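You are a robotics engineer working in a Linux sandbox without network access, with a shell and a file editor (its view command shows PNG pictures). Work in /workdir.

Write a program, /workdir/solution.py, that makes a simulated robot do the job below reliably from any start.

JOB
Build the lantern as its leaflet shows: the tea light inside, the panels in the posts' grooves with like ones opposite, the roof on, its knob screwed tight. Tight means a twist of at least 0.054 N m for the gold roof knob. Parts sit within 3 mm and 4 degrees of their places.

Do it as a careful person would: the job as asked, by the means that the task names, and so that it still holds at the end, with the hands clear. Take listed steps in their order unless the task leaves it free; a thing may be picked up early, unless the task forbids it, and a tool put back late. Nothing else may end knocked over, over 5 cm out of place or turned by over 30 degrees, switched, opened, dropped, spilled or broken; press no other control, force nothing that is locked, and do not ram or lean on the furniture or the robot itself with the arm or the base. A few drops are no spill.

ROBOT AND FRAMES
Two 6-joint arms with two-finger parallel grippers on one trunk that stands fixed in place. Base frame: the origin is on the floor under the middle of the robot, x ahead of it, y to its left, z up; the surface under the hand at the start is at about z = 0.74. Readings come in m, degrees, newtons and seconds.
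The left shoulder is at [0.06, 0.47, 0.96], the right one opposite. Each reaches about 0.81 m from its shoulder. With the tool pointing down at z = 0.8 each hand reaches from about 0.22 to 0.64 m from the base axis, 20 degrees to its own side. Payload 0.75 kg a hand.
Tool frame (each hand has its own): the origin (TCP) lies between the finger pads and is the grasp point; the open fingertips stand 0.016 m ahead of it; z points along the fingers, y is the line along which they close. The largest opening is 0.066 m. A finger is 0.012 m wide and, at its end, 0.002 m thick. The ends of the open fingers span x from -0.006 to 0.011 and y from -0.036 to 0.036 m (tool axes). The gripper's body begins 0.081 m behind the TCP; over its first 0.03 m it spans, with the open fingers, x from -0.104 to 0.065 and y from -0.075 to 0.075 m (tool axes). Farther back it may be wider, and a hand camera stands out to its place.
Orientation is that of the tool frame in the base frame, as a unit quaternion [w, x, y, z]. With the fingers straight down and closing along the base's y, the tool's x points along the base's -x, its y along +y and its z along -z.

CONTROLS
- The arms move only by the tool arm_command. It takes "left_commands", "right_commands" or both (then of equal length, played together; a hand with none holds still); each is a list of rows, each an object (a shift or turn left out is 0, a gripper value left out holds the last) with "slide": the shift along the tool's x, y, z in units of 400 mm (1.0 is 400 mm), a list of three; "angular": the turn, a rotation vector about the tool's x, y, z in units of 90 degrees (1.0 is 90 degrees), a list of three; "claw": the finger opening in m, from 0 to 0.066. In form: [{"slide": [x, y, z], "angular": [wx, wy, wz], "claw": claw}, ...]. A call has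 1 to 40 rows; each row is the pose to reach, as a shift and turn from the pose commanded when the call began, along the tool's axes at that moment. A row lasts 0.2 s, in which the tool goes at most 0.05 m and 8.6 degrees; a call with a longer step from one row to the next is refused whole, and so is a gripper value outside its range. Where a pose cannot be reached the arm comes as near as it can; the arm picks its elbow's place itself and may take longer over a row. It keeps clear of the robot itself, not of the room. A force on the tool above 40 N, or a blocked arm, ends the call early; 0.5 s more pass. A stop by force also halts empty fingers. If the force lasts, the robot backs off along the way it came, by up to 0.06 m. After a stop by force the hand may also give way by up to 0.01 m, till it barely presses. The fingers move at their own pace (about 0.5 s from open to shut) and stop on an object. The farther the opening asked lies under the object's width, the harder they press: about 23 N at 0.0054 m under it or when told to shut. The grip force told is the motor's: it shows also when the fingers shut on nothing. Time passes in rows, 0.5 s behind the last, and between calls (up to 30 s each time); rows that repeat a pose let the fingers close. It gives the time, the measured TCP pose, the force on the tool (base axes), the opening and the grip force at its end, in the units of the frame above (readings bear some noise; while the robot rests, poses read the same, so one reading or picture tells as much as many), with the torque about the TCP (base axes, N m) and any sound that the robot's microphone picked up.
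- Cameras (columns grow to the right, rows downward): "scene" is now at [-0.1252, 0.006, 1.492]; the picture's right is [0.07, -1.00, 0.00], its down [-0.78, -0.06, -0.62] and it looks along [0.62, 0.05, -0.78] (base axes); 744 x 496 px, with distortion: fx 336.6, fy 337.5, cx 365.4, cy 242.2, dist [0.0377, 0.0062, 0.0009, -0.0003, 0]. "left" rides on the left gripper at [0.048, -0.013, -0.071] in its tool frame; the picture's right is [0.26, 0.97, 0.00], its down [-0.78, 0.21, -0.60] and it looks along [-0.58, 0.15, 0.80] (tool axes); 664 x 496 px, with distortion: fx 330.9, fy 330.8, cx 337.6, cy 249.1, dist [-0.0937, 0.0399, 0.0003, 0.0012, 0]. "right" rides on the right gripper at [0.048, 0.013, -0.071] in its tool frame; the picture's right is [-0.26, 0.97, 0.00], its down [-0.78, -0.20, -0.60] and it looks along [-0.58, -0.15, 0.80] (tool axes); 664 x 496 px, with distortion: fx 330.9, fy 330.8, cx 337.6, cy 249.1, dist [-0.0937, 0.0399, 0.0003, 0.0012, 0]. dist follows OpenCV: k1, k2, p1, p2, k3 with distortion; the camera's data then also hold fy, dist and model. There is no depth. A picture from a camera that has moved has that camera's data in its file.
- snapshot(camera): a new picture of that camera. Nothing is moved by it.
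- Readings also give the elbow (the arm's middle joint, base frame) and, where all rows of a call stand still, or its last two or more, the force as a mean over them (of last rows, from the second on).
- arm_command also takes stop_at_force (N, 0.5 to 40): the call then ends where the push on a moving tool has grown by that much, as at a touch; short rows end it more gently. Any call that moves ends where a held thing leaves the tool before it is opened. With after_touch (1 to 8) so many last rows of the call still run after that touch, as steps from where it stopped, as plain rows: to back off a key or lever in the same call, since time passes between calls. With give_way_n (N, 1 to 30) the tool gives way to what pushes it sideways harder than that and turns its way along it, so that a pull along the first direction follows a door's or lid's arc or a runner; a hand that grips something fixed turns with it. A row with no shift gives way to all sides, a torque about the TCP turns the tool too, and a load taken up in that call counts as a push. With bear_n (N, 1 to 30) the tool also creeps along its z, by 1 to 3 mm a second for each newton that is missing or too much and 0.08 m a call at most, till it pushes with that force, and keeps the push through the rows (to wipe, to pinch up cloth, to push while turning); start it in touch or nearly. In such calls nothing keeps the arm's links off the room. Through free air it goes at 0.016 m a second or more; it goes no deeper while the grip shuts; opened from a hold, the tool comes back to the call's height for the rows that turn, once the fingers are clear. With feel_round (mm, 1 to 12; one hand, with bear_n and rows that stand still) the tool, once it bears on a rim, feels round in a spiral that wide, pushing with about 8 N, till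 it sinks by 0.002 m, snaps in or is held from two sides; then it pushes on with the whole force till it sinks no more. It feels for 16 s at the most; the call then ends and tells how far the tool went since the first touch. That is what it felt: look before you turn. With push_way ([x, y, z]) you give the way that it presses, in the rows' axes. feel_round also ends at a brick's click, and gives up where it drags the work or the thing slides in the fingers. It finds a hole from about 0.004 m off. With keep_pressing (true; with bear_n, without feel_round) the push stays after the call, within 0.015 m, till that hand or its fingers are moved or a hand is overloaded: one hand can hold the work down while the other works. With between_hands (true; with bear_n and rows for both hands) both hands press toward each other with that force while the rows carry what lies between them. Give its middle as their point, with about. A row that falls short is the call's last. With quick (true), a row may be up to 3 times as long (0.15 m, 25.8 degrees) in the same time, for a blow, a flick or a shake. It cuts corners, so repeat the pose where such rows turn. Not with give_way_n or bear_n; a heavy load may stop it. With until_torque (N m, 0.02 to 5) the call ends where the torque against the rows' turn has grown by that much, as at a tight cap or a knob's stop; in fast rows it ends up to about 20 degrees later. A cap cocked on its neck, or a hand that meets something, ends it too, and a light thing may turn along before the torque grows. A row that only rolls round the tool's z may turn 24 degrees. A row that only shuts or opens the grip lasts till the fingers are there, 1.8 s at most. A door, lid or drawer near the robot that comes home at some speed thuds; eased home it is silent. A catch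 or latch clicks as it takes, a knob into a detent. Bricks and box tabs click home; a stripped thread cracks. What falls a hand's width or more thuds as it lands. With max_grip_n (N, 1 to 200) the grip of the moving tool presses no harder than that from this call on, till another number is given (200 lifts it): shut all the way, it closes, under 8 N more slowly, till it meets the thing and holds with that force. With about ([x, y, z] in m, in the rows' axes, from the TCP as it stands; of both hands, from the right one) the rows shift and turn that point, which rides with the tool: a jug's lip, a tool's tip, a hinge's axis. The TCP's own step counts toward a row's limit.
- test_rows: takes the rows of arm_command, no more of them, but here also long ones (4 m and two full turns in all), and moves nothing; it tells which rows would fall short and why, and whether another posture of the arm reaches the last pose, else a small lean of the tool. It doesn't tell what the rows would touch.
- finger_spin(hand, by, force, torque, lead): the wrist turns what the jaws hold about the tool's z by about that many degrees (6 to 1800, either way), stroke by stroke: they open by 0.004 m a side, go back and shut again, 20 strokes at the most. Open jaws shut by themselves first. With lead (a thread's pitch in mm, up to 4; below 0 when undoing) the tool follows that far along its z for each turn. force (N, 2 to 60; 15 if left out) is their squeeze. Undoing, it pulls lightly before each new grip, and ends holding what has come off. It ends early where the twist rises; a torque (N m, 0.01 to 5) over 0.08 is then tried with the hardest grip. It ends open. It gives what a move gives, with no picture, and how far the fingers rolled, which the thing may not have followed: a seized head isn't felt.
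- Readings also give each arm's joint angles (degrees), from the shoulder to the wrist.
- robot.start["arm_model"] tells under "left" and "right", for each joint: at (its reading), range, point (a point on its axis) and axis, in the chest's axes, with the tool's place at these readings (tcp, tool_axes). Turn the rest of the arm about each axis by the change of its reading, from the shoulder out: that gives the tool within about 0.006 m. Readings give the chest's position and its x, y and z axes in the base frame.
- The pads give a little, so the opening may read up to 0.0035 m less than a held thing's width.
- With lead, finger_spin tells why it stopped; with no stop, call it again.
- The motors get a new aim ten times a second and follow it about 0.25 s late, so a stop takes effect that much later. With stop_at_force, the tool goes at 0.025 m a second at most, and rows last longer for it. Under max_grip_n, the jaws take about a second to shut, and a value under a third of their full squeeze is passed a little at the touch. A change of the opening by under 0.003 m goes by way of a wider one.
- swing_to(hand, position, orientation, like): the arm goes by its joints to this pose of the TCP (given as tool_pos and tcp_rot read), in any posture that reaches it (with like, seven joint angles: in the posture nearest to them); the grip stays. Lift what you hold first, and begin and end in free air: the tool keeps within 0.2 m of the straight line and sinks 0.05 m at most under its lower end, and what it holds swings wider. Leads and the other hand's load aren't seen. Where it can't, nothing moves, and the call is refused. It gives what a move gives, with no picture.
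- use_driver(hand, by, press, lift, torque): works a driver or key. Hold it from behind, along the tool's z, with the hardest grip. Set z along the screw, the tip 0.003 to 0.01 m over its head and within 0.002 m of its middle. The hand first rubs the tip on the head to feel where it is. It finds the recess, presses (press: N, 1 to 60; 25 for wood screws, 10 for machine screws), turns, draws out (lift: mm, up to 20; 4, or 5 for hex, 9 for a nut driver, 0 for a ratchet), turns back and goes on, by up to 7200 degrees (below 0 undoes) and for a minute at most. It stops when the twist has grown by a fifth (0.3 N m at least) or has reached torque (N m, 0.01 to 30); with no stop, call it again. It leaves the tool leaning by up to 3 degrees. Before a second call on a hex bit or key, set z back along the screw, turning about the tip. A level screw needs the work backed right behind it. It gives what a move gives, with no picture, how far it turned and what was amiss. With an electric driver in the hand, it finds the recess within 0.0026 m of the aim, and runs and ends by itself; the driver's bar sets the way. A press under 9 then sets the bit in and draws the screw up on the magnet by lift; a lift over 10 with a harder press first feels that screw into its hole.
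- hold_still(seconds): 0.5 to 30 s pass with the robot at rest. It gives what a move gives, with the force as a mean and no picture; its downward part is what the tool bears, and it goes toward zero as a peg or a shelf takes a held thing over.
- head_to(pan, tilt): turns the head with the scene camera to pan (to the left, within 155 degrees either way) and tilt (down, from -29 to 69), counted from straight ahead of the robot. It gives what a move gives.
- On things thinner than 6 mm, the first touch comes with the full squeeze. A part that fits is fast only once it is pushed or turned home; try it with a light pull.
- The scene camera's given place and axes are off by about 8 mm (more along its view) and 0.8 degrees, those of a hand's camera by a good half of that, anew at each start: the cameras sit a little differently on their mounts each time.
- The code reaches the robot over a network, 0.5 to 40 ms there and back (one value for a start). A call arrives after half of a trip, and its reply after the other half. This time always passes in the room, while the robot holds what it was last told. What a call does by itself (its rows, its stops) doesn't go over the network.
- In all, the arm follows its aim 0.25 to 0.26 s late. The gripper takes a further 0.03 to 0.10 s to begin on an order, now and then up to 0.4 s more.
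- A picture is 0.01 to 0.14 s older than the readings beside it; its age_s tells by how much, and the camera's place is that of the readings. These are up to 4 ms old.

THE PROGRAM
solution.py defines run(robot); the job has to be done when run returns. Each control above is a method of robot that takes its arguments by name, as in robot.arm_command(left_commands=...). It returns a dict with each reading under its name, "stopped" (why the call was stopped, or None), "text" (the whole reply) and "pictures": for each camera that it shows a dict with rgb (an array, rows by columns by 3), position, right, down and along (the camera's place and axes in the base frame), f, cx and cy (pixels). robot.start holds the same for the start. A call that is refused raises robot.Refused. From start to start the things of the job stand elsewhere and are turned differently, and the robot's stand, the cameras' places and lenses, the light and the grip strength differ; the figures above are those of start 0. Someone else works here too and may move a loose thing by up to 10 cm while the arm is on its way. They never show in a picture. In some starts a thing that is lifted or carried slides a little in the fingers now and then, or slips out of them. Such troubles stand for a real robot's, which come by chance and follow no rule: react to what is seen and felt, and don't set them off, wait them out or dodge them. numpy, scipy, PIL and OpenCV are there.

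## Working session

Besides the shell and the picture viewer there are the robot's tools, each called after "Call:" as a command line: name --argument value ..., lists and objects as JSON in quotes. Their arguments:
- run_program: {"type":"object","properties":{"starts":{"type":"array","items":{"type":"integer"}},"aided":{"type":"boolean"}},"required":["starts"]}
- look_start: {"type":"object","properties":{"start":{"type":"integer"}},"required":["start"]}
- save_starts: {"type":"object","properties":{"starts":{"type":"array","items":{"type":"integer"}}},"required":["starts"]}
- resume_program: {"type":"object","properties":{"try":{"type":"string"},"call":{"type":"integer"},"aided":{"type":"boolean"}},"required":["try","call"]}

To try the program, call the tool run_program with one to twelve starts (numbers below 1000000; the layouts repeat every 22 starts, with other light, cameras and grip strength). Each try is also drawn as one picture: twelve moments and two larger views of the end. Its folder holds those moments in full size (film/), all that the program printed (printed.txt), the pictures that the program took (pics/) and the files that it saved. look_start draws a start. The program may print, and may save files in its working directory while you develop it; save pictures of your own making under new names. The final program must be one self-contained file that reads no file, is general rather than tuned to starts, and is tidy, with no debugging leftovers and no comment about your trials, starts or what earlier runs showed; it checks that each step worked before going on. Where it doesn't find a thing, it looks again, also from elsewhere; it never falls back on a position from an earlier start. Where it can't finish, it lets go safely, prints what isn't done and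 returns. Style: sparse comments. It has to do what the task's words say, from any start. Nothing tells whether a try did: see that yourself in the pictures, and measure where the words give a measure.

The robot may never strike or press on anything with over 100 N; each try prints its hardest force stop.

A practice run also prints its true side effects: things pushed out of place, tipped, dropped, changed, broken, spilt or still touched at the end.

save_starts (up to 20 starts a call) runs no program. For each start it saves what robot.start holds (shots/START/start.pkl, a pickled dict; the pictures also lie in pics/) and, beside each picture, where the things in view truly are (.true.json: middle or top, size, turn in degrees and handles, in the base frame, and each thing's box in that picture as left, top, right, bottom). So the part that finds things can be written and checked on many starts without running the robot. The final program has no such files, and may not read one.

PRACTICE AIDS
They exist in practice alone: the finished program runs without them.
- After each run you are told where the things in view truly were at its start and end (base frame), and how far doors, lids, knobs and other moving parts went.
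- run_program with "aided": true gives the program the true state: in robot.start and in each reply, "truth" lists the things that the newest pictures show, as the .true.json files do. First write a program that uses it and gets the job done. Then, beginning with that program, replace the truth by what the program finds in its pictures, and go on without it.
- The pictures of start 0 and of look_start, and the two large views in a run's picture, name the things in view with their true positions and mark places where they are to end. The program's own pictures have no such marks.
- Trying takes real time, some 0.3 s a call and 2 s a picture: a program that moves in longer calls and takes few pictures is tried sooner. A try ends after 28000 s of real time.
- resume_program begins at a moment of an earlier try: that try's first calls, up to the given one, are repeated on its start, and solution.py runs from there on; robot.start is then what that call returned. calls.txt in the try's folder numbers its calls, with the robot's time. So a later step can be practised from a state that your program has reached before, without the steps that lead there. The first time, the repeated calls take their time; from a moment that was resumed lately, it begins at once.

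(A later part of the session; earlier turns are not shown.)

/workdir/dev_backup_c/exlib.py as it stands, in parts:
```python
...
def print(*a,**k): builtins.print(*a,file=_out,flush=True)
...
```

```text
truly, parts that move: red mailer right front ear turns from 90 (shut) to 0 (open) degrees: -0 at the start, -0 to -0 on the way, -0 at the end; red mailer front wall turns from 90 (shut) to 0 (open) degrees: 0 at the start, 0 to 0 on the way, 0 at the end; red mailer right outer wall turns from 90 (shut) to 0 (open) degrees: -0 at the start, -0 to -0 on the way, -0 at the end; red mailer right wall top turns from 90 (shut) to 0 (open) degrees: 0 at the start, 0 to 0 on the way, 0 at the end; red mailer right inner wall turns from 90 (shut) to 0 (open) degrees: 0 at the start, 0 to 0 on the way, 0 at the end; red mailer right back ear turns from 90 (shut) to 0 (open) degrees: 0 at the start, 0 to 0 on the way, 0 at the end; red mailer left front ear turns from 90 (shut) to 0 (open) degrees: -0 at the start, -0 to -0 on the way, -0 at the end; red mailer back wall turns from 90 (shut) to 0 (open) degrees: -0 at the start, -0 to -0 on the way, -0 at the end
The lantern is built.

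start 239: the program ran to its end; ended at 719 s after 520 calls; force stops 0; side effects: none; picture: runs/049_start239/film.png
truly, at the start (base frame, m): battery tea light middle [0.328, 0.004, 0.771], turned -46.0 degrees; grooved corner post middle [0.31, -0.225, 0.809], turned 0.0 degrees; grooved corner post middle [0.31, -0.275, 0.809], turned 0.0 degrees; grooved corner post middle [0.31, -0.325, 0.809], turned 90.0 degrees; grooved corner post middle [0.31, -0.375, 0.809], turned -90.0 degrees; white snowflake panel middle [0.499, 0.07, 0.8], turned -90.0 degrees; red star panel middle [0.459, -0.35, 0.8], turned -90.0 degrees; white snowflake panel middle [0.499, -0.23, 0.8], turned -90.0 degrees; red star panel middle [0.459, 0.19, 0.8], turned -90.0 degrees; lantern roof middle [0.375, 0.13, 0.781], turned 162.0 degrees; gold roof knob middle [0.407, -0.205, 0.767], turned 93.0 degrees; lantern base middle [0.44, -0.08, 0.761], turned -90.0 degrees; blue project board middle [0.4, -0.08, 0.754], turned -90.0 degrees; lantern leaflet middle [0.726, -0.081, 0.873], turned -90.0 degrees; address label middle [0.526, 0.36, 0.815], turned -90.0 degrees
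truly, at the end (base frame, m): grooved corner post middle [0.389, -0.142, 0.813], turned -179.0 degrees; grooved corner post middle [0.389, -0.058, 0.813], turned 91.0 degrees; grooved corner post middle [0.473, -0.058, 0.813], turned 0.0 degrees; white snowflake panel middle [0.389, -0.1, 0.818], turned -90.0 degrees; red star panel middle [0.432, -0.057, 0.818], turned 180.0 degrees; lantern roof middle [0.431, -0.1, 0.892], turned 91.0 degrees; gold roof knob middle [0.431, -0.1, 0.93], turned -65.0 degrees; red mailer front wall middle [0.274, 0.61, 0.741], turned to 0.0 degrees (shut 90.0, open 0.0); red mailer right front ear middle [0.275, 0.495, 0.741], turned to -0.0 degrees (shut 90.0, open 0.0); red mailer middle [0.36, 0.61, 0.741], turned -90.0 degrees; red mailer right outer wall middle [0.36, 0.487, 0.741], turned to -0.0 degrees (shut 90.0, open 0.0); red mailer right wall top middle [0.36, 0.454, 0.741], turned to 0.0 degrees (shut 90.0, open 0.0); red mailer right inner wall middle [0.36, 0.422, 0.741], turned to 0.0 degrees (shut 90.0, open 0.0); red mailer back wall middle [0.446, 0.61, 0.741], turned to -0.0 degrees (shut 90.0, open 0.0); red mailer right back ear middle [0.445, 0.495, 0.741], turned to 0.0 degrees (shut 90.0, open 0.0); red mailer lid middle [0.53, 0.61, 0.741], turned to -0.0 degrees (shut 90.0, open 0.0)
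truly, parts that move: red mailer front wall turns from 90 (shut) to 0 (open) degrees: 0 at the start, 0 to 0 on the way, 0 at the end; red mailer right front ear turns from 90 (shut) to 0 (open) degrees: -0 at the start, -0 to -0 on the way, -0 at the end; red mailer right outer wall turns from 90 (shut) to 0 (open) degrees: -0 at the start, -0 to -0 on the way, -0 at the end; red mailer right wall top turns from 90 (shut) to 0 (open) degrees: 0 at the start, 0 to 0 on the way, 0 at the end; red mailer right inner wall turns from 90 (shut) to 0 (open) degrees: 0 at the start, 0 to 0 on the way, 0 at the end; red mailer right back ear turns from 90 (shut) to 0 (open) degrees: 0 at the start, 0 to 0 on the way, 0 at the end; red mailer back wall turns from 90 (shut) to 0 (open) degrees: -0 at the start, -0 to -0 on the way, -0 at the end; red mailer lid turns from 90 (shut) to 0 (open) degrees: -0 at the start, -0 to -0 on the way, -0 at the end
Trying again: a move ended early: stopped in row 8 (right hand): the held thing left the tool; the commanded pose is now the measured one
The lantern is built.

start 240: the program ran to its end; ended at 691 s after 500 calls; force stops 0; side effects: none; picture: runs/049_start240/film.png
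truly, at the start (base frame, m): battery tea light middle [0.545, -0.238, 0.771], turned 97.0 degrees; grooved corner post middle [0.41, -0.275, 0.809], turned 0.0 degrees; grooved corner post middle [0.41, -0.325, 0.809], turned 0.0 degrees; grooved corner post middle [0.41, -0.375, 0.809], turned 90.0 degrees; grooved corner post middle [0.41, -0.425, 0.809], turned -90.0 degrees; white snowflake panel middle [0.599, 0.02, 0.8], turned -90.0 degrees; red star panel middle [0.559, -0.4, 0.8], turned -90.0 degrees; white snowflake panel middle [0.599, -0.28, 0.8], turned -90.0 degrees; red star panel middle [0.559, 0.14, 0.8], turned -90.0 degrees; lantern roof middle [0.436, 0.212, 0.781], turned 115.0 degrees; gold roof knob middle [0.511, -0.419, 0.767], turned -143.0 degrees; blue project board middle [0.5, -0.13, 0.754], turned -90.0 degrees; lantern base middle [0.54, -0.13, 0.761], turned -90.0 degrees
truly, at the end (base frame, m): grooved corner post middle [0.489, -0.19, 0.813], turned -179.0 degrees; grooved corner post middle [0.489, -0.105, 0.813], turned 90.0 degrees; grooved corner post middle [0.573, -0.105, 0.813], turned -1.0 degrees; white snowflake panel middle [0.489, -0.148, 0.818], turned -90.0 degrees; red star panel middle [0.531, -0.105, 0.818], turned 180.0 degrees; lantern roof middle [0.531, -0.147, 0.892], turned 91.0 degrees; gold roof knob middle [0.531, -0.147, 0.93], turned -41.0 degrees; red mailer front wall middle [0.374, 0.56, 0.741], turned to 0.0 degrees (shut 90.0, open 0.0); red mailer right front ear middle [0.375, 0.445, 0.741], turned to -0.0 degrees (shut 90.0, open 0.0); red mailer left front ear middle [0.375, 0.675, 0.741], turned to -0.0 degrees (shut 90.0, open 0.0); red mailer middle [0.46, 0.56, 0.741], turned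 -90.0 degrees; red mailer right outer wall middle [0.46, 0.437, 0.741], turned to -0.0 degrees (shut 90.0, open 0.0); red mailer left outer wall middle [0.46, 0.683, 0.741], turned to -0.0 degrees (shut 90.0, open 0.0); red mailer right wall top middle [0.46, 0.404, 0.741], turned to 0.0 degrees (shut 90.0, open 0.0); red mailer left wall top middle [0.46, 0.716, 0.741], turned to 0.0 degrees (shut 90.0, open 0.0); red mailer right inner wall middle [0.46, 0.372, 0.741], turned to 0.0 degrees (shut 90.0, open 0.0)
truly, parts that move: red mailer front wall turns from 90 (shut) to 0 (open) degrees: 0 at the start, 0 to 0 on the way, 0 at the end; red mailer right front ear turns from 90 (shut) to 0 (open) degrees: -0 at the start, -0 to -0 on the way, -0 at the end; red mailer left outer wall turns from 90 (shut) to 0 (open) degrees: -0 at the start, -0 to -0 on the way, -0 at the end; red mailer right outer wall turns from 90 (shut) to 0 (open) degrees: -0 at the start, -0 to -0 on the way, -0 at the end; red mailer left front ear turns from 90 (shut) to 0 (open) degrees: -0 at the start, -0 to -0 on the way, -0 at the end; red mailer right inner wall turns from 90 (shut) to 0 (open) degrees: 0 at the start, 0 to 0 on the way, 0 at the end; red mailer right wall top turns from 90 (shut) to 0 (open) degrees: 0 at the start, 0 to 0 on the way, 0 at the end; red mailer right back ear turns from 90 (shut) to 0 (open) degrees: 0 at the start, 0 to 0 on the way, 0 at the end
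The lantern is built.

start 241: the program ran to its end; ended at 741 s after 511 calls; force stops 0; side effects: none; picture: runs/049_start241/film.png
truly, at the start (base frame, m): battery tea light middle [0.52, 0.399, 0.771], turned -64.0 degrees; grooved corner post middle [0.31, -0.075, 0.809], turned 0.0 degrees; grooved corner post middle [0.31, -0.125, 0.809], turned 0.0 degrees; grooved corner post middle [0.31, -0.175, 0.809], turned 90.0 degrees; grooved corner post middle [0.31, -0.225, 0.809], turned -90.0 degrees; white snowflake panel middle [0.499, 0.22, 0.8], turned -90.0 degrees; red star panel middle [0.459, -0.2, 0.8], turned -90.0 degrees; white snowflake panel middle [0.499, -0.08, 0.8], turned -90.0 degrees; red star panel middle [0.459, 0.34, 0.8], turned -90.0 degrees; lantern roof middle [0.376, 0.377, 0.781], turned 100.0 degrees; gold roof knob middle [0.509, -0.231, 0.767], turned -104.0 degrees; lantern base middle [0.44, 0.07, 0.761], turned -90.0 degrees; blue project board middle [0.4, 0.07, 0.754], turned -90.0 degrees; address label middle [0.526, 0.51, 0.815], turned -90.0 degrees; lantern leaflet middle [0.725, 0.121, 0.873], turned -101.0 degrees; label feeder middle [0.566, 0.51, 0.777], turned -90.0 degrees
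truly, at the end (base frame, m): grooved corner post middle [0.392, 0.004, 0.813], turned 179.0 degrees; grooved corner post middle [0.392, 0.088, 0.813], turned 90.0 degrees; grooved corner post middle [0.476, 0.087, 0.813], turned 0.0 degrees; white snowflake panel middle [0.392, 0.045, 0.818], turned -91.0 degrees; red star panel middle [0.434, 0.088, 0.818], turned 180.0 degrees; lantern roof middle [0.433, 0.045, 0.892], turned 0.0 degrees; gold roof knob middle [0.433, 0.045, 0.93], turned 3.0 degrees; red mailer right inner wall middle [0.36, 0.572, 0.741], turned to 0.0 degrees (shut 90.0, open 0.0); red mailer right wall top middle [0.36, 0.604, 0.741], turned to 0.0 degrees (shut 90.0, open 0.0); red mailer right front ear middle [0.275, 0.645, 0.741], turned to -0.0 degrees (shut 90.0, open 0.0); red mailer right outer wall middle [0.36, 0.637, 0.741], turned to -0.0 degrees (shut 90.0, open 0.0); address label middle [0.526, 0.51, 0.815], turned -90.0 degrees; red mailer right back ear middle [0.445, 0.645, 0.741], turned to 0.0 degrees (shut 90.0, open 0.0); red mailer front wall middle [0.274, 0.76, 0.741], turned to 0.0 degrees (shut 90.0, open 0.0); red mailer middle [0.36, 0.76, 0.741], turned -90.0 degrees; label feeder middle [0.566, 0.51, 0.777], turned -90.0 degrees
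truly, parts that move: red mailer right inner wall turns from 90 (shut) to 0 (open) degrees: 0 at the start, 0 to 0 on the way, 0 at the end; red mailer right wall top turns from 90 (shut) to 0 (open) degrees: 0 at the start, 0 to 0 on the way, 0 at the end; red mailer right front ear turns from 90 (shut) to 0 (open) degrees: -0 at the start, -0 to -0 on the way, -0 at the end; red mailer right outer wall turns from 90 (shut) to 0 (open) degrees: -0 at the start, -0 to -0 on the way, -0 at the end; red mailer right back ear turns from 90 (shut) to 0 (open) degrees: 0 at the start, 0 to 0 on the way, 0 at the end; red mailer right lid wing turns from 90 (shut) to 0 (open) degrees: 0 at the start, 0 to 0 on the way, 0 at the end; red mailer front wall turns from 90 (shut) to 0 (open) degrees: 0 at the start, 0 to 0 on the way, 0 at the end
The lantern is built.

start 242: the program ran to its end; ended at 697 s after 499 calls; force stops 0; side effects: none; picture: runs/049_start242/film.png
truly, at the start (base frame, m): battery tea light middle [0.46, -0.081, 0.771], turned 3.0 degrees; grooved corner post middle [0.41, -0.125, 0.809], turned 0.0 degrees; grooved corner post middle [0.41, -0.175, 0.809], turned 0.0 degrees; grooved corner post middle [0.41, -0.225, 0.809], turned 90.0 degrees; grooved corner post middle [0.41, -0.275, 0.809], turned -90.0 degrees; white snowflake panel middle [0.599, 0.17, 0.8], turned -90.0 degrees; red star panel middle [0.559, -0.25, 0.8], turned -90.0 degrees; white snowflake panel middle [0.599, -0.13, 0.8], turned -90.0 degrees; red star panel middle [0.559, 0.29, 0.8], turned -90.0 degrees; lantern roof middle [0.403, 0.241, 0.781], turned -149.0 degrees; gold roof knob middle [0.356, 0.063, 0.767], turned -175.0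 degrees; blue project board middle [0.5, 0.02, 0.754], turned -90.0 degrees; lantern base middle [0.54, 0.02, 0.761], turned -90.0 degrees
truly, at the end (base frame, m): grooved corner post middle [0.491, -0.041, 0.813], turned 178.0 degrees; grooved corner post middle [0.493, 0.043, 0.813], turned 89.0 degrees; grooved corner post middle [0.576, 0.042, 0.813], turned -1.0 degrees; white snowflake panel middle [0.492, 0.0, 0.818], turned -91.0 degrees; red star panel middle [0.535, 0.042, 0.818], turned 179.0 degrees; lantern roof middle [0.534, 0.0, 0.892], turned 180.0 degrees; gold roof knob middle [0.534, 0.0, 0.93], turned -77.0 degrees; red mailer right front ear middle [0.375, 0.595, 0.741], turned to -0.0 degrees (shut 90.0, open 0.0); red mailer front wall middle [0.374, 0.71, 0.741], turned to 0.0 degrees (shut 90.0, open 0.0); red mailer right wall top middle [0.46, 0.554, 0.741], turned to 0.0 degrees (shut 90.0, open 0.0); red mailer right outer wall middle [0.46, 0.587, 0.741], turned to -0.0 degrees (shut 90.0, open 0.0); red mailer right inner wall middle [0.46, 0.522, 0.741], turned to 0.0 degrees (shut 90.0, open 0.0); red mailer middle [0.46, 0.71, 0.741], turned -90.0 degrees; red mailer right back ear middle [0.545, 0.595, 0.741], turned to 0.0 degrees (shut 90.0, open 0.0); red mailer left front ear middle [0.375, 0.825, 0.741], turned to -0.0 degrees (shut 90.0, open 0.0); address label middle [0.626, 0.46, 0.815], turned -90.0 degrees
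truly, parts that move: red mailer right front ear turns from 90 (shut) to 0 (open) degrees: -0 at the start, -0 to -0 on the way, -0 at the end; red mailer right wall top turns from 90 (shut) to 0 (open) degrees: 0 at the start, 0 to 0 on the way, 0 at the end; red mailer right outer wall turns from 90 (shut) to 0 (open) degrees: -0 at the start, -0 to -0 on the way, -0 at the end; red mailer front wall turns from 90 (shut) to 0 (open) degrees: 0 at the start, 0 to 0 on the way, 0 at the end; red mailer right inner wall turns from 90 (shut) to 0 (open) degrees: 0 at the start, 0 to 0 on the way, 0 at the end; red mailer right back ear turns from 90 (shut) to 0 (open) degrees: 0 at the start, 0 to 0 on the way, 0 at the end; red mailer left front ear turns from 90 (shut) to 0 (open) degrees: -0 at the start, -0 to -0 on the way, -0 at the end
The lantern is built.

start 243: the program ran to its end; ended at 804 s after 587 calls; force stops 0; side effects: none; picture: runs/049_start243/film.png
truly, at the start (base frame, m): battery tea light middle [0.426, 0.222, 0.771], turned 3.0 degrees; grooved corner post middle [0.31, -0.125, 0.809], turned 0.0 degrees; grooved corner post middle [0.31, -0.175, 0.809], turned 0.0 degrees; grooved corner post middle [0.31, -0.225, 0.809], turned 90.0 degrees; grooved corner post middle [0.31, -0.275, 0.809], turned -90.0 degrees; white snowflake panel middle [0.499, 0.17, 0.8], turned -90.0 degrees; red star panel middle [0.459, -0.25, 0.8], turned -90.0 degrees; white snowflake panel middle [0.499, -0.13, 0.8], turned -90.0 degrees; red star panel middle [0.459, 0.29, 0.8], turned -90.0 degrees; lantern roof middle [0.334, 0.23, 0.781], turned -87.0 degrees; gold roof knob middle [0.558, 0.13, 0.767], turned -53.0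 degrees; lantern base middle [0.44, 0.02, 0.761], turned -90.0 degrees; blue project board middle [0.4, 0.02, 0.754], turned -90.0 degrees; address label middle [0.526, 0.46, 0.815], turned -90.0 degrees
truly, at the end (base frame, m): grooved corner post middle [0.39, -0.032, 0.813], turned 179.0 degrees; grooved corner post middle [0.391, 0.052, 0.813], turned 90.0 degrees; grooved corner post middle [0.475, 0.051, 0.813], turned 0.0 degrees; white snowflake panel middle [0.39, 0.009, 0.818], turned -91.0 degrees; red star panel middle [0.433, 0.051, 0.818], turned 179.0 degrees; lantern roof middle [0.432, 0.009, 0.892], turned -180.0 degrees; gold roof knob middle [0.432, 0.009, 0.93], turned 3.0 degrees; red mailer right front ear middle [0.275, 0.595, 0.741], turned to -0.0 degrees (shut 90.0, open 0.0); red mailer right wall top middle [0.36, 0.554, 0.741], turned to 0.0 degrees (shut 90.0, open 0.0); red mailer right outer wall middle [0.36, 0.587, 0.741], turned to -0.0 degrees (shut 90.0, open 0.0); red mailer right inner wall middle [0.36, 0.522, 0.741], turned to 0.0 degrees (shut 90.0, open 0.0); red mailer front wall middle [0.274, 0.71, 0.741], turned to 0.0 degrees (shut 90.0, open 0.0); red mailer right back ear middle [0.445, 0.595, 0.741], turned to 0.0 degrees (shut 90.0, open 0.0); red mailer middle [0.36, 0.71, 0.741], turned -90.0 degrees; address label middle [0.526, 0.46, 0.815], turned -90.0 degrees; red mailer back wall middle [0.446, 0.71, 0.741], turned to -0.0 degrees (shut 90.0, open 0.0)
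truly, parts that move: red mailer right front ear turns from 90 (shut) to 0 (open) degrees: -0 at the start, -0 to -0 on the way, -0 at the end; red mailer right wall top turns from 90 (shut) to 0 (open) degrees: 0 at the start, 0 to 0 on the way, 0 at the end; red mailer right outer wall turns from 90 (shut) to 0 (open) degrees: -0 at the start, -0 to -0 on the way, -0 at the end; red mailer right inner wall turns from 90 (shut) to 0 (open) degrees: 0 at the start, 0 to 0 on the way, 0 at the end; red mailer front wall turns from 90 (shut) to 0 (open) degrees: 0 at the start, 0 to 0 on the way, 0 at the end; red mailer right back ear turns from 90 (shut) to 0 (open) degrees: 0 at the start, 0 to 0 on the way, 0 at the end; red mailer back wall turns from 90 (shut) to 0 (open) degrees: -0 at the start, -0 to -0 on the way, -0 at the end
The lantern is built.
```

```bash
cd /workdir/runs; grep -v -E "^look|^  pic" 049_start230/out.txt | grep -B7 -A5 -E "TROUBLE|HEAR.*held thing" | cut -c1-150; echo =======; grep -v -E "^look|^  pic" 049_start239/out.txt | grep -B8 -A8 -m1 "TROUBLE" | cut -c1-150; echo; grep -h "^check panel" 049*/out.txt | python3 -c "
import sys,re,numpy as np
np.set_printoptions(suppress=True)
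A=np.array([[float(x) for x in re.findall(r'-?\d+\.?\d*',l)] for l in sys.stdin]); print(len(A)); print(np.quantile(A,[0,.5,1],axis=0).round(2))"; grep -h "^pulled fit" 04[89]*/out.txt | python3 -c "
import sys,re,numpy as np
np.set_printoptions(suppress=True)
A=np.array([[float(x) for x in re.findall(r'-?\d+\.?\d*',l)] for l in sys.stdin]); print(len(A)); print(np.quantile(A,[0,.5,1],axis=0).round(2))"
```

```text
=== state survey call 22 t 46.6
aside tea light [-90.   0.   0.] [inf inf]
aside tea light [-90. -40.   0.] [inf inf]
aside tea light [-90.  40.   0.] [inf inf]
aside tea light [-130.  -20.    0.] [inf inf]
aside tea light [-130.  -60.    0.] [inf inf]
aside tea light [-90.  80.   0.] [inf inf]
TROUBLE out of reach tea light
aside knob [-90.  60.   0.] [1.08 1.26]
plan left knob 1.076 [-185.74   27.01  -12.      0.      0.  ] -> [-90.  60.   0. -30.   0.] lean 20.0 q [49. 49. 71. -4. 42. 10.] [ 0.  0. 15.]
close fit [-186.12   26.98  -12.      0.      0.  ] 0.856 106.707
  hover 0 [-1.18  0.34 -0.42] [ 1. -2.  2.]
  hover 1 [1.49 1.08 1.48] [ 2. -3.  2.]
--
check panel [-0.04  0.04  0.22  0.    0.2   0.14] 0.772 119.473
=== state panel9 call 407 t 561.6
plan right roof 2.18 [-21.05 228.85   0.    11.47   0.  ] -> [ 39.49   0.13 111.5    0.3    0.  ] lean 20.0 q [ 27.  19.  95. -14.  48.  31.] [ 0.  0.
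close fit [-19.92 228.25   0.    11.32   0.  ] 0.948 269.0
  hover 0 [-0.22 -0.75 -1.75] [2. 2. 3.]
  hover 1 [ 0.67 -0.52 -1.33] [2. 2. 2.]
width 29.1 [ 0.15 -0.15  0.07 -1.05  0.62  0.04]
TROUBLE the roof has slipped
local fit [-24.37 230.91   0.43  12.11   0.06] 0.942 813.589
local fit [ 40.5    0.52 114.41  -0.72   1.41] 0.031 124.997
local fit [-24.38 230.91   0.42  12.1    0.05] 0.944 814.096
   place roof [-43. 222.] 0.553
   place roof [299. 186.] 0.237
--
at hold [-0.77 -0.9  -0.15  2.82 -3.75  9.53]
  push [-0.15  0.35  0.25] [-16.  12.  -7.] 19.1 [0.01 0.53 0.38] [ -3. -11.   2.] 19.1
  push [-3.   -6.36  1.11] [ 7. -8. -4.] 19.1 [ 0.85 -0.05 -1.22] [-12. -13.   8.] 19.0
  push [-2.34 -8.11  1.43] [ 8. -5. -6.] 19.1 [ 0.5  -0.59 -0.78] [ -9. -12.   2.] 19.0
  push [-3.09 -7.99  2.23] [ 9. -6. -7.] 19.1 [-0.93  0.14 -0.58] [ -5. -10.  -4.] 19.0
  push [-2.06 -7.96  2.93] [ 5. -2. -2.] 19.1 [ 0.12  0.93 -0.34] [ -9. -10.  -5.] 19.0
  push [-1.17 -5.7   4.49] [-14.   2.   3.] 19.3 [ 0.51 -1.25  0.01] [-12. -15.   3.] 19.0
  HEAR 803.4 stopped in row 3 (left hand): the held thing left the tool; the commanded pose is now the measured one ['stopped in row 3 (left hand): th
board 0.703 0.679 391.188 [ 0.55 -0.04  0.75] 1.5 0.411
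=== state back call 605 t 819.0
=======
check panel [ 0.02 -0.15 -0.1  -0.   -0.07  0.39] 0.866 177.127
=== state panel9 call 304 t 437.2
plan right roof 1.935 [-24.94 210.03   0.   -17.88   0.  ] -> [ 39.38  -0.49 111.5  -90.11   0.  ] lean 15.0 q [ 34.  12. 105.  -9.  52.  45.] [ 0.  0
close fit [-24.48 209.67   0.   -17.8    0.  ] 0.958 227.5
  hover 0 [ 0.   -0.21 -0.31] [0. 1. 3.]
width 29.3 [ 0.23  0.06  0.08 -0.02  0.46  0.07]
held fit 3.5 [ 0.21 -0.06 -0.13  0.1   0.2   0.2 ] 0.863 146.0
  HEAR 447.9 stopped in row 8 (right hand): the held thing left the tool; the commanded pose is now the measured one ['stopped in row 8 (right hand): 
TROUBLE a move ended early: stopped in row 8 (right hand): the held thing left the tool; the commanded pose is now the measured one
local fit [ 18.69 153.81   4.24 -49.46   8.79] 0.028 698.664
local fit [ 41.85   1.02 122.07 -89.09   5.04] 0.088 176.0
local fit [-22.08 201.95  -0.72 -24.54   0.23] 0.432 728.768
local fit [ 42.37   1.1  122.11   0.77   3.91] 0.082 179.0
local fit [ 36.82   0.41 122.14  11.79   2.38] 0.037 194.58
local fit [ 41.06  -0.08 124.65  16.87   1.25] 0.063 175.274
local fit [ 40.57  -1.26 119.44  29.99   1.18] 0.022 174.0
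local fit [ 39.16  -0.91 115.44  38.92   0.89] 0.013 180.0

48
[[ -1.22  -0.37  -0.79  -1.98  -0.59  -0.29   0.72 107.79]
 [ -0.04   0.14   0.05   0.     0.     0.28   0.89 121.07]
 [  0.58   1.51   0.67   1.02   0.52   0.81   0.99 203.89]]
24
[[ -0.21  -0.22  -1.07  -0.48  -0.32  -0.17   0.84 143.93]
 [  0.1    0.28  -0.05  -0.09   0.24   0.06   0.95 175.5 ]
 [  0.39   0.77   0.73   0.56   0.75   0.32   0.99 214.  ]]
```

```bash
cd /workdir/dev; ls; wc -l p*.py; grep -n "def slide_board" -A110 p*.py | head -200
```

```text
a1.py
a2.py
a3.py
a4.py
cal.pkl
dbg.py
dims.py
e1.py
e10.py
e11.py
e12.py
e13.py
e14.py
e15.py
e16.py
e17.py
e2.py
e3.py
e4.py
e5.py
e6.py
e7.py
e8.py
e9.py
ev.py
ex.py
exlib.py
fake.py
final_v1.txt
final_v2.txt
grid0.png
grid1.png
k0.py
kn.py
ld.py
m1.py
mk.sh
mont.py
o.sh
old_p6.txt
p1_core.py
p2_parts.py
p3_plan.py
p4_rig.py
p5_find.py
p6_build.py
p7_job.py
pl.py
rs.sh
sh.py
st.py
strip.py
t.py
t212.py
t213.py
t229.py
t230.py
t_board.py
t_cast.py
t_find.py
t_held.py
t_held2.py
t_held3.py
t_plan.py
t_stage.py
und.py
v0.py
v1.py
v2.py
x1.py
  461 p1_core.py
  238 p2_parts.py
  218 p3_plan.py
  110 p4_rig.py
  118 p5_find.py
  470 p6_build.py
  263 p7_job.py
   16 pl.py
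 1894 total
p6_build.py:180:    def slide_board(self, target):
p6_build.py-181-        """Grips the two outer panel stands and slides the board to this pose in the robot's frame."""
p6_build.py-182-        for tries in itertools.count():
p6_build.py-183-            M = inv(self.board) @ target
p6_build.py-184-            if np.linalg.norm(M[:2, 3]) < 0.02 and abs(yaw_of(M)) < 4:
p6_build.py-185-                return
p6_build.py-186-            if tries == 3:
p6_build.py-187-                raise Trouble("the board does not slide")
p6_build.py-188-            holds = {arm: self.plan_hold(arm, M, self.things())[1] for arm in (self.arm, self.other(self.arm))}
p6_build.py-189-            if any(T is None for T in holds.values()):
p6_build.py-190-                raise Trouble("there is no room to take hold of the board")
p6_build.py-191-            for arm, T in holds.items():
p6_build.py-192-                self.travel(arm, arm.solve(shifted(T, 0.05 * UP))[0], HOLD_OPENING)
p6_build.py-193-                self.look(arm)
p6_build.py-194-            try:
p6_build.py-195-                for arm, T in holds.items():
p6_build.py-196-                    self.glide(arm, shifted(T, 0.008 * UP))
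p6_build.py-197-                    self.glide(arm, T, 0.004)
p6_build.py-198-                    note("at hold", gap(T, arm.tool()) * U6)
p6_build.py-199-                self.drag_board(M)
p6_build.py-200-            except Trouble as trouble:
p6_build.py-201-                print("Sliding the board:", trouble)
p6_build.py-202-            self.command({arm: np.linspace(arm.aim, arm.relax(), 4) for arm in self.arms})
p6_build.py-203-            self.command({arm: [arm.aim] for arm in self.arms}, HOLD_OPENING)
p6_build.py-204-            for arm in self.arms:
p6_build.py-205-                self.lift(arm, 0.14, 0.02)
p6_build.py-206-            board = self.overview()[1]
p6_build.py-207-            for arm in self.arms:
p6_build.py-208-                arm.rebase(inv(self.board) @ board)
p6_build.py-209-            self.board = board
p6_build.py-210-
p6_build.py-211-    def plan_hold(self, arm, M, things):
p6_build.py-212-        """The cost and tool pose with which this hand best grips its stand for a move of the board by M."""
p6_build.py-213-        x, y, _ = max(STAND_SEATS, key=lambda seat: -arm.sign * seat[1])
p6_build.py-214-        things, furniture = things[len(HOLDERS):], self.furniture(arm)
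p6_build.py-215-        best, least = None, np.inf
p6_build.py-216-        for lean, out in itertools.product(range(0, 45, 5), np.arange(-0.02, 0.0251, 0.0025)):
p6_build.py-217-            T = pose((x, y - arm.sign * out, 0.004 + lean * 1e-4), hand_axes(90 * arm.sign, lean)) @ pose((-PAD[0], 0, -0.016))
p6_build.py-218-            q, room = arm.solve(np.vstack([raised(T, (0, 0.015, 0.03, 0.06)), [M @ T]]))
p6_build.py-219-            free = min(clearance(arm, q[:4], HOLD_OPENING, things).min(), clearance(arm, q, HOLD_OPENING, furniture).min() + 0.002)
p6_build.py-220-            cost = tightness(free, 0.02) + 0.2 * strain(q, room).mean() + 5 * abs(out)
p6_build.py-221-            if room.min() > 0 and cost < least:
p6_build.py-222-                best, least = T, cost
p6_build.py-223-        return least, best
p6_build.py-224-
p6_build.py-225-    def drag_board(self, M):
p6_build.py-226-        """Moves the board slowly, so that nothing rattles; the trailing hand pushes and neither pulls off its stand."""
p6_build.py-227-        way = gap(np.eye(4), M)
p6_build.py-228-        steps = math.ceil(max(np.linalg.norm(way[3:]), 0.3 * abs(way[2])) / 0.004)
p6_build.py-229-        x, y, _ = unit(way[3:]) * BOARD_DRAG
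p6_build.py-230-        self.command({arm: [arm.aim] for arm in self.arms}, 0)
p6_build.py-231-        paths = {arm: arm.solve(np.array([twist(way * k / steps) for k in range(steps + 1)]) @ arm.tool())[0] for arm in self.arms}
p6_build.py-232-        for rows in [[0] * 4] + [range(k, min(k + 12, steps) + 1) for k in range(0, steps, 12)]:
p6_build.py-233-            if not all(0.015 < arm.width < 0.024 for arm in self.arms):
p6_build.py-234-                raise Trouble("a hand has lost its stand")
p6_build.py-235-            self.command({arm: arm.aims_for(path[rows][1:], path[rows][0], (x / 2, arm.sign * (2 + max(arm.sign * y, 0)), 2))
p6_build.py-236-                          for arm, path in paths.items()})
p6_build.py-237-            note("  push", *[x for arm, path in paths.items() for x in (gap(arm.tool(path[rows][-1]), arm.tool())[3:] * 1e3, arm.force.round(), arm.width * 1e3)])
p6_build.py-238-
p6_build.py-239-
p6_build.py-240-# ---------------------------------------------------------------- taking and placing
p6_build.py-241-
p6_build.py-242-class Handler(Bench):
p6_build.py-243-    """Takes parts up, carries them and puts them down with the arm in use."""
p6_build.py-244-
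p6_build.py-245-    def follow(self, *way, **options):
p6_build.py-246-        super().follow(*way, **options)
p6_build.py-247-        if self.held and not self.held.fills(self.arm.width):
p6_build.py-248-            raise Trouble("the " + self.lose().name + " has slipped")
p6_build.py-249-
p6_build.py-250-    def lose(self):
p6_build.py-251-        """Gives the held part up as having fallen straight down."""
p6_build.py-252-        part = self.held
p6_build.py-253-        part.T, self.held = self.carried(), None
p6_build.py-254-        part.T[2, 3] = level_at(part.T[:2, 3])
p6_build.py-255-        return part
p6_build.py-256-
p6_build.py-257-    def pick(self, part, goals, rise, options=None, care=1.0, slack=0.0012):
p6_build.py-258-        """Takes the part in a grip that suits one of the goals, which becomes the part's goal."""
p6_build.py-259-        arm, confirmed = self.arm, False
p6_build.py-260-        for _ in range(5):
p6_build.py-261-            _, grip, part.goal = plan_move(arm, part, goals, self.obstacles(arm, part), rise, options, care)
p6_build.py-262-            if grip is None:
p6_build.py-263-                raise OutOfReach("the " + part.name + " is out of reach")
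p6_build.py-264-            note("plan", arm.name, part.name, _, show(part.T), "->", show(part.goal), "lean", -math.degrees(math.asin(grip[2, 0])), "q", arm.solve(part.goal @ grip)[0].round(), moved(grip, PAD) * 1e3)
p6_build.py-265-            planned = part.T
p6_build.py-266-            self.travel(self.use(arm), arm.solve(shifted(planned @ grip, 0.04 * UP))[0], part.opening)
p6_build.py-267-            pics = [self.look(arm)]
p6_build.py-268-            fits = [Fit(part.shape, T, part.play, pics, self.things(part)) for T in part.lookalikes(planned)]
p6_build.py-269-            fit = max(fits, key=lambda fit: evidence(fit) + 4 * (fit is fits[0]))
p6_build.py-270-            note("close fit", show(fit.T), fit.support, fit.seen)
p6_build.py-271-            if merit(fit) > 0.45:
p6_build.py-272-                part.T = fit.T
p6_build.py-273-            elif not confirmed:
p6_build.py-274-                self.find(part)
p6_build.py-275-                confirmed = np.linalg.norm(part.T[:3, 3] - planned[:3, 3]) < 0.004
p6_build.py-276-                continue
p6_build.py-277-            if np.linalg.norm(gap(planned, part.T) * ([0.06] * 3 + [1] * 3)) < 0.006 \
p6_build.py-278-                    and arm.solve(raised(part.T @ grip, (0, 0.015, 0.03)))[1].min() > -1:
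p6_build.py-279-                break
p6_build.py-280-        else:
p6_build.py-281-            raise Trouble("the " + part.name + " does not stay in place")
p6_build.py-282-        T = part.T @ grip
p6_build.py-283-        self.glide(arm, shifted(T, 0.015 * UP))
p6_build.py-284-        self.hover(arm, T, PAD * UP, LEVEL / slack, 4)
p6_build.py-285-        self.grip(arm, 0)
p6_build.py-286-        note("width", arm.width * 1e3, gap(T, arm.tool()) * U6)
p6_build.py-287-        if not part.fills(arm.width):
p6_build.py-288-            raise Trouble("the " + part.name + " was not gripped")
p6_build.py-289-        self.held, self.hold = part, pose(moved(inv(arm.tool()), T[:3, 3]) * [1, 0, 1]) @ inv(grip)
p6_build.py-290-        part.origin = part.T
```

```bash
cd /workdir/dev; cat p4_rig.py; sed -n 1,180p p6_build.py
```

```text
# ---------------------------------------------------------------- moving and looking

class Rig:
    """The robot, moved and read in the board's frame."""

    def __init__(self, robot):
        self.robot = robot
        self.left, self.right = self.arms = [Arm(name, robot.start) for name in ("left", "right")]
        self.reply = robot.start
        self.mishaps = (Trouble, robot.Refused, ValueError, cv2.error)

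    def take(self, reply):
        self.reply = reply
        for arm in self.arms:
            arm.read(reply)

    def command(self, aims, claw=None, **options):
        """Plays each arm's motor aims together."""
        rows = {arm.name + "_commands": arm.rows(part, claw) for arm, part in aims.items()}
        self.take(self.robot.arm_command(**rows, **options))
        stopped = self.reply["stopped"]
        hear(self.reply)
        if options: note("  wrung", self.reply["right_ft_torque"], self.right.q[5], self.right.force.round(), self.reply["right_grip_force"])
        if stopped or "as far as the arm can" in self.reply["text"]:
            for arm in aims:
                self.anchor(arm)
            raise Trouble("a move ended early: " + str(stopped or "out of reach"))
        for arm, part in aims.items():
            arm.aim = part[-1]

    def anchor(self, arm):
        """Makes the arm's aim known again, where it stands."""
        arm.aim = arm.relax()
        T = arm.chain(arm.aim)[2]
        x, y, z, w = Rotation.from_matrix(T[:3, :3]).as_quat().tolist()
        try:
            self.take(self.robot.swing_to(hand=arm.name, position=T[:3, 3].tolist(), orientation=[w, x, y, z],
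                                          like=np.insert(arm.aim, 2, 0).tolist()))
        except self.robot.Refused:
            note("anchor refused")
            arm.aim = arm.q.copy()

    def follow(self, arm, path, claw=None, free=True, push=(0, 0, 0)):
        start, aims = arm.q, arm.spaced(arm.aims_for(np.asarray(path), push=push))
        for first in range(0, len(aims), 40):
            self.command({arm: aims[first:first + 40]}, claw)
        if free:
            arm.adapt(0.2 * ((arm.q - start) * arm.way > 0.8))

    def glide(self, arm, T, step=0.012, partly=False, **options):
        """Moves the tool straight to T, or if partly will do, as far toward it as the arm reaches."""
        start = arm.tool()
        d = gap(start, T)
        n = max(1, math.ceil(max(np.linalg.norm(d[3:]), 0.15 * np.linalg.norm(d[:3])) / step))
        path, room = arm.solve(np.array([nudged(start, d * k / n) for k in range(1, n + 1)]))
        reached = (room > -4) & (np.abs(path - arm.q).max(1) < 120)
        if not reached[-1] and not partly:
            raise Trouble("a pose is out of reach")
        if reached.any():
            self.follow(arm, path[reached], **options)

    def hover(self, arm, T, point, tolerance, tries=6):
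        """Lowers the tool to T, again from above until the joints' friction is learnt and a point of the tool arrives true."""
        goal, top = arm.solve(raised(T, (0, 0.01)))[0]
        top = goal + np.where(top > goal + 0.02, 1, -1) * np.maximum(np.abs(goal - top), 0.45)
        for k in range(tries):
            self.follow(arm, [top], free=False)
            self.follow(arm, np.linspace(top, goal, 4)[1:], free=False)
            miss = moved(T, point) - moved(arm.tool(), point)
            if arm.force[2] > 12 and miss[2] < -0.0015:
                raise Trouble("something is in the hand's way")
            arm.adapt(0.8 / (k + 1) ** 0.6)
            note("  hover", k, miss * 1e3, arm.force.round())
            if np.linalg.norm(tolerance @ miss) < 1 + 0.1 * k and abs(miss[2]) < 0.0015:
                break

    def lift(self, arm, height, step=0.012, **options):
        self.glide(arm, shifted(arm.tool(), height * UP), step, True, **options)

    def wiggle(self, arm):
        """Circles the hand by a millimetre or two with waist and wrist, so that the push stays as it is."""
        a = np.arange(1, 21) * math.pi / 4
        size = np.abs(np.sin(a / 5)) ** 0.5
        self.command({arm: arm.aim + np.outer(size * np.sin(a), (0.45, 0, 0, 0, 0, 0)) + np.outer(size * np.cos(a), (0, 0, 0, 0, 0.75, 0))})

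    def roll(self, arm, angle, step=23.5, **options):
        """Turns the last joint alone, to this reading."""
        n = max(1, math.ceil(abs(angle - arm.aim[5]) / step))
        self.command({arm: np.linspace(arm.aim, np.r_[arm.aim[:5], angle], n + 1)[1:]}, **options)

    def grip(self, arm, width):
        self.command({arm: [arm.aim]}, min(width, 0.066))

    def look(self, arm):
        """A picture from the hand, placed by the board's grid where that shows."""
        reply = self.robot.snapshot(camera=arm.name)
        pic = Picture(reply["pictures"][arm.name], arm.camera())
        found = len(arm.sights) > 2 and locate_by_grid(pic, True) or locate_by_grid(pic, False)
        if found:
            pic.T = found[0]
            if len(arm.sights) > 1 or settle_cell(pic):
                arm.learn(pic.T, found[1])
            else:
                found = None
        note("look", arm.name, "miss", bool(found))
        pic.placed, pic.T = bool(found), arm.camera()
        keep(pic, arm, reply)
        return pic


# ---------------------------------------------------------------- the work place

# where the right shoulder is to stand to the board for the work; a longer pull would take the board's feet off the table
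SHOULDER_PLACE, LONGEST_PULL, LONGEST_PUSH = np.array([-0.33, -0.215]), 0.078, 0.36
BOARD_DRAG, HOLD_OPENING = 11.0, 0.032
STANDING_POST, STANDING_PANEL = play((1, 1, 2), (0.6, 0.6, 0)), play((0.5, 2, 1), (0.7, 2.5, 0))
ANYHOW = play((3, 3, 4), (3, 3, 5))
# points of the board to look at, and the compass direction to look along
VIEWS = {"left": (((0.04, 0.03), -30), ((0.0, 0.06), -110), ((0.12, 0.24), 100), ((-0.08, 0.25), 170)),
         "right": (((0.04, -0.03), 30), ((0.0, -0.06), 110), ((0.12, -0.22), -100), ((-0.08, -0.22), 170), ((-0.09, -0.2), -20))}


class Bench(Rig):
    """Knows what stands where, and moves the arms and the board among it."""

    def __init__(self, robot):
        super().__init__(robot)
        self.light, self.posts, self.panels, self.roof, self.knob = kit()
        self.parts = [self.light, *self.posts, *self.panels, self.roof, self.knob]
        self.loose = [self.roof, self.light, self.knob]
        self.base, self.arm = pose(NEST), self.right
        self.board = self.home = self.way_in = self.held = self.hold = self.knob_height = None

    def things(self, *without):
        """Shapes and poses of all that stands on the board."""
        return [(holder, np.eye(4)) for holder in HOLDERS] + [(BASE, self.base)] * (BASE not in without) + \
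            [(part.shape, part.T) for part in self.parts if part.T is not None and part not in without and part is not self.held]

    def furniture(self, arm):
        return [(ROBOT_STAND, arm.stand()), (SURROUNDINGS, arm.told_stand @ self.home)]

    def obstacles(self, arm, *without):
        return self.things(*without) + self.furniture(arm) + [(PLATE, np.eye(4)), (TABLE, np.eye(4))]

    def other(self, arm):
        return self.left if arm is self.right else self.right

    def travel(self, arm, q, claw=None):
        load = None if self.held is None else moved(self.hold, self.held.outline)
        obstacles = self.obstacles(arm) + bulk(self.other(arm))
        self.follow(arm, plan_path(arm, q, max(arm.width, claw or 0), obstacles, load), claw)

    def park(self, *arms):
        for arm in arms:
            q = arm.solve(arm.stand() @ pose([0.29, -0.56 * arm.sign, 1.03], hand_axes(0)))[0]
            if np.abs(q - arm.q).max() > 5:
                self.travel(arm, q)

    def use(self, arm):
        """Takes the other arm out of this one's way."""
        self.park(self.other(arm))
        self.arm = arm
        return arm

    def view(self, arm, point, side, *wanted):
        self.use(arm)
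        self.travel(arm, plan_view(arm, np.asarray(point), (0.27, 0.32), self.obstacles(arm), self.things(*wanted), side), 0.066)
        return self.look(arm)

    def overview(self):
        """A scene picture in the board's frame, and the board's pose in the robot's."""
        for pan in (0, -20, 20, 0):
            reply = self.robot.snapshot(camera="scene")
            pic = Picture(reply["pictures"]["scene"])
            board = locate_board(pic)
            keep(pic, None, reply)
            if board is not None:
                return pic, board
            self.robot.head_to(pan=pan, tilt=50)
        raise Trouble("the project board is not in view")

    # ---- finding the kit

    def survey(self):
        board = locate_board(Picture(self.robot.start["pictures"]["scene"]))
        self.anchor_board(self.overview()[1] if board is None else board)
        self.park(*sorted(self.arms, key=lambda arm: -abs(arm.tool()[1, 3])))
        pic, board = self.overview()
        self.anchor_board(board)
        pics = [pic] + [self.view(arm, (*xy, 0), side) for arm in self.arms for xy, side in VIEWS[arm.name]]
        if sum(pic.placed for pic in pics[1:]) < 3:
            raise Trouble("the hands do not see the board")
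        self.way_in = self.plan_way_in()
        for post in self.posts:
            self.identify(post, [(POST, T) for T in post.lookalikes(post.T)], STANDING_POST, pics)
        for panel in self.panels:
            self.identify(panel, [(shape, panel.T) for shape in PANELS.values()], STANDING_PANEL, pics)
        for part in self.loose:
            self.settle(part, search(part, pics, self.things(part)))
        for part in self.loose:
            if part.T is None:
                self.find(part)

    def anchor_board(self, board):
        self.board = self.home = board
        for arm in self.arms:
            arm.told_stand = inv(board)

    def identify(self, part, kinds, spread, pics):
        """Tells which of these shapes and poses the part in a holder has."""
        things = self.things(part)
        for side in (0, 120, -120, None):
            views = best_pictures(part.shape, part.T, pics, things, 4)
            fits = [Fit(shape, T, spread, views, things) for shape, T in kinds]
            second, best = sorted(fits, key=evidence)[-2:]
            part.shape = kinds[fits.index(best)][0]
            note("kinds", np.array([evidence(fit) for fit in fits]))
            if best.support > 0.4 and (evidence(best) > evidence(second) + 20 or side is None):
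                return self.settle(part, best)
            if side is not None:
                pics.append(self.view(self.left if part.T[1, 3] > 0 else self.right, moved(part.T, part.shape.middle), side, part))
        self.settle(part, None)

    def settle(self, part, fit):
        part.T, part.play = (fit.T, fit.spread) if fit else (None, None)
        note("found", part.name, fit and show(fit.T), fit and fit.support)
        return fit is not None

    def find(self, part):
        """Looks for a part where it was last, where it was to go and where it came from, then all over the board."""
        things, pics, seen = self.things(part), [], []
        guesses = [T for T in (part.T, part.goal, part.origin) if T is not None]
        if part is self.roof and part.seat is not None:
            guesses += [upright(np.r_[part.seat[:2, 3], POST_TOP], yaw) for yaw in range(0, 90, 10)]
        for point in (moved(T, part.shape.middle) for T in guesses):
            if any(np.linalg.norm((point - other)[:2]) < 0.05 for other in seen):
                continue
            arm = self.left if moved(self.board, point)[1] > 0.05 else self.right
            pics += [self.view(arm, point, side * arm.sign, part) for side in (70, -20)]
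            seen.append(point)
            fits = [Fit(part.shape, T, ANYHOW, best_pictures(part.shape, T, pics, things, 2), things) for T in guesses]
            for fit in fits:
                note("local fit", show(fit.T), fit.support, fit.seen)
            fit = max(fits, key=merit)
            fit = search(part, pics, things, max(merit(fit) - 0.1, 0.6)) or fit
            if merit(fit) > 0.6:
                return self.settle(part, fit)
        self.park(self.arm, self.other(self.arm))
        pics.append(self.overview()[0])
        for arm in (self.right, self.left):
            pics += [self.view(arm, (*xy, 0), side) for xy, side in VIEWS[arm.name]]
            if self.settle(part, search(part, pics, things, 0.55 if arm is self.right else 0.4)):
                return
        raise Trouble("the " + part.name + " is nowhere to be seen")

    # ---- sliding the board

    def plan_way_in(self):
        """The shift that takes the board to the work place; what the pull falls short by is partly made up sideways."""
        x, y = moved(self.right.stand(), self.right.shoulder)[:2] - SHOULDER_PLACE
        return np.maximum([x, y + 0.45 * min(x + LONGEST_PULL, 0)], [-LONGEST_PULL, -LONGEST_PUSH])

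    def work_place(self, share=(1, 1)):
        """The board's pose at which the right arm reaches everything with a well bent elbow, or a share of the way there."""
        return self.home @ pose(np.r_[self.way_in * share, 0])

    def arms_at(self, board):
        """The arms as they would stand to the board in this pose."""
        arms = [copy.copy(arm) for arm in self.arms]
        for arm in arms:
            arm.told_stand = inv(board)
        return arms

    def hinders_slide(self, part):
        """Whether a loose part would not ride along on the board, or is in the way of a hand."""
        if tilt_of(part.T) > 3 or (np.abs(part.T[:2, 3]) > BOARD[:2] / 2 - 0.008).any() \
                or ROBOT_STAND.distance(np.eye(4), moved(self.work_place() @ part.T, part.outline)).min() < 0.008:
            return True
        M, fixed = inv(self.board) @ self.work_place(), self.things(*self.loose)
        return any(self.plan_hold(arm, M, fixed + [(part.shape, part.T)])[0] > self.plan_hold(arm, M, fixed)[0] + 1.5
                   for arm in self.arms)

    def fetchable(self, part, goals):
        """Whether the right arm can take a part to one of these goals once the board is at the work place."""
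        arm = self.arms_at(self.work_place())[1]
        return plan_move(arm, part, goals, self.obstacles(arm, part), 0.03)[0] < 4.5

    def slide_board(self, target):
```

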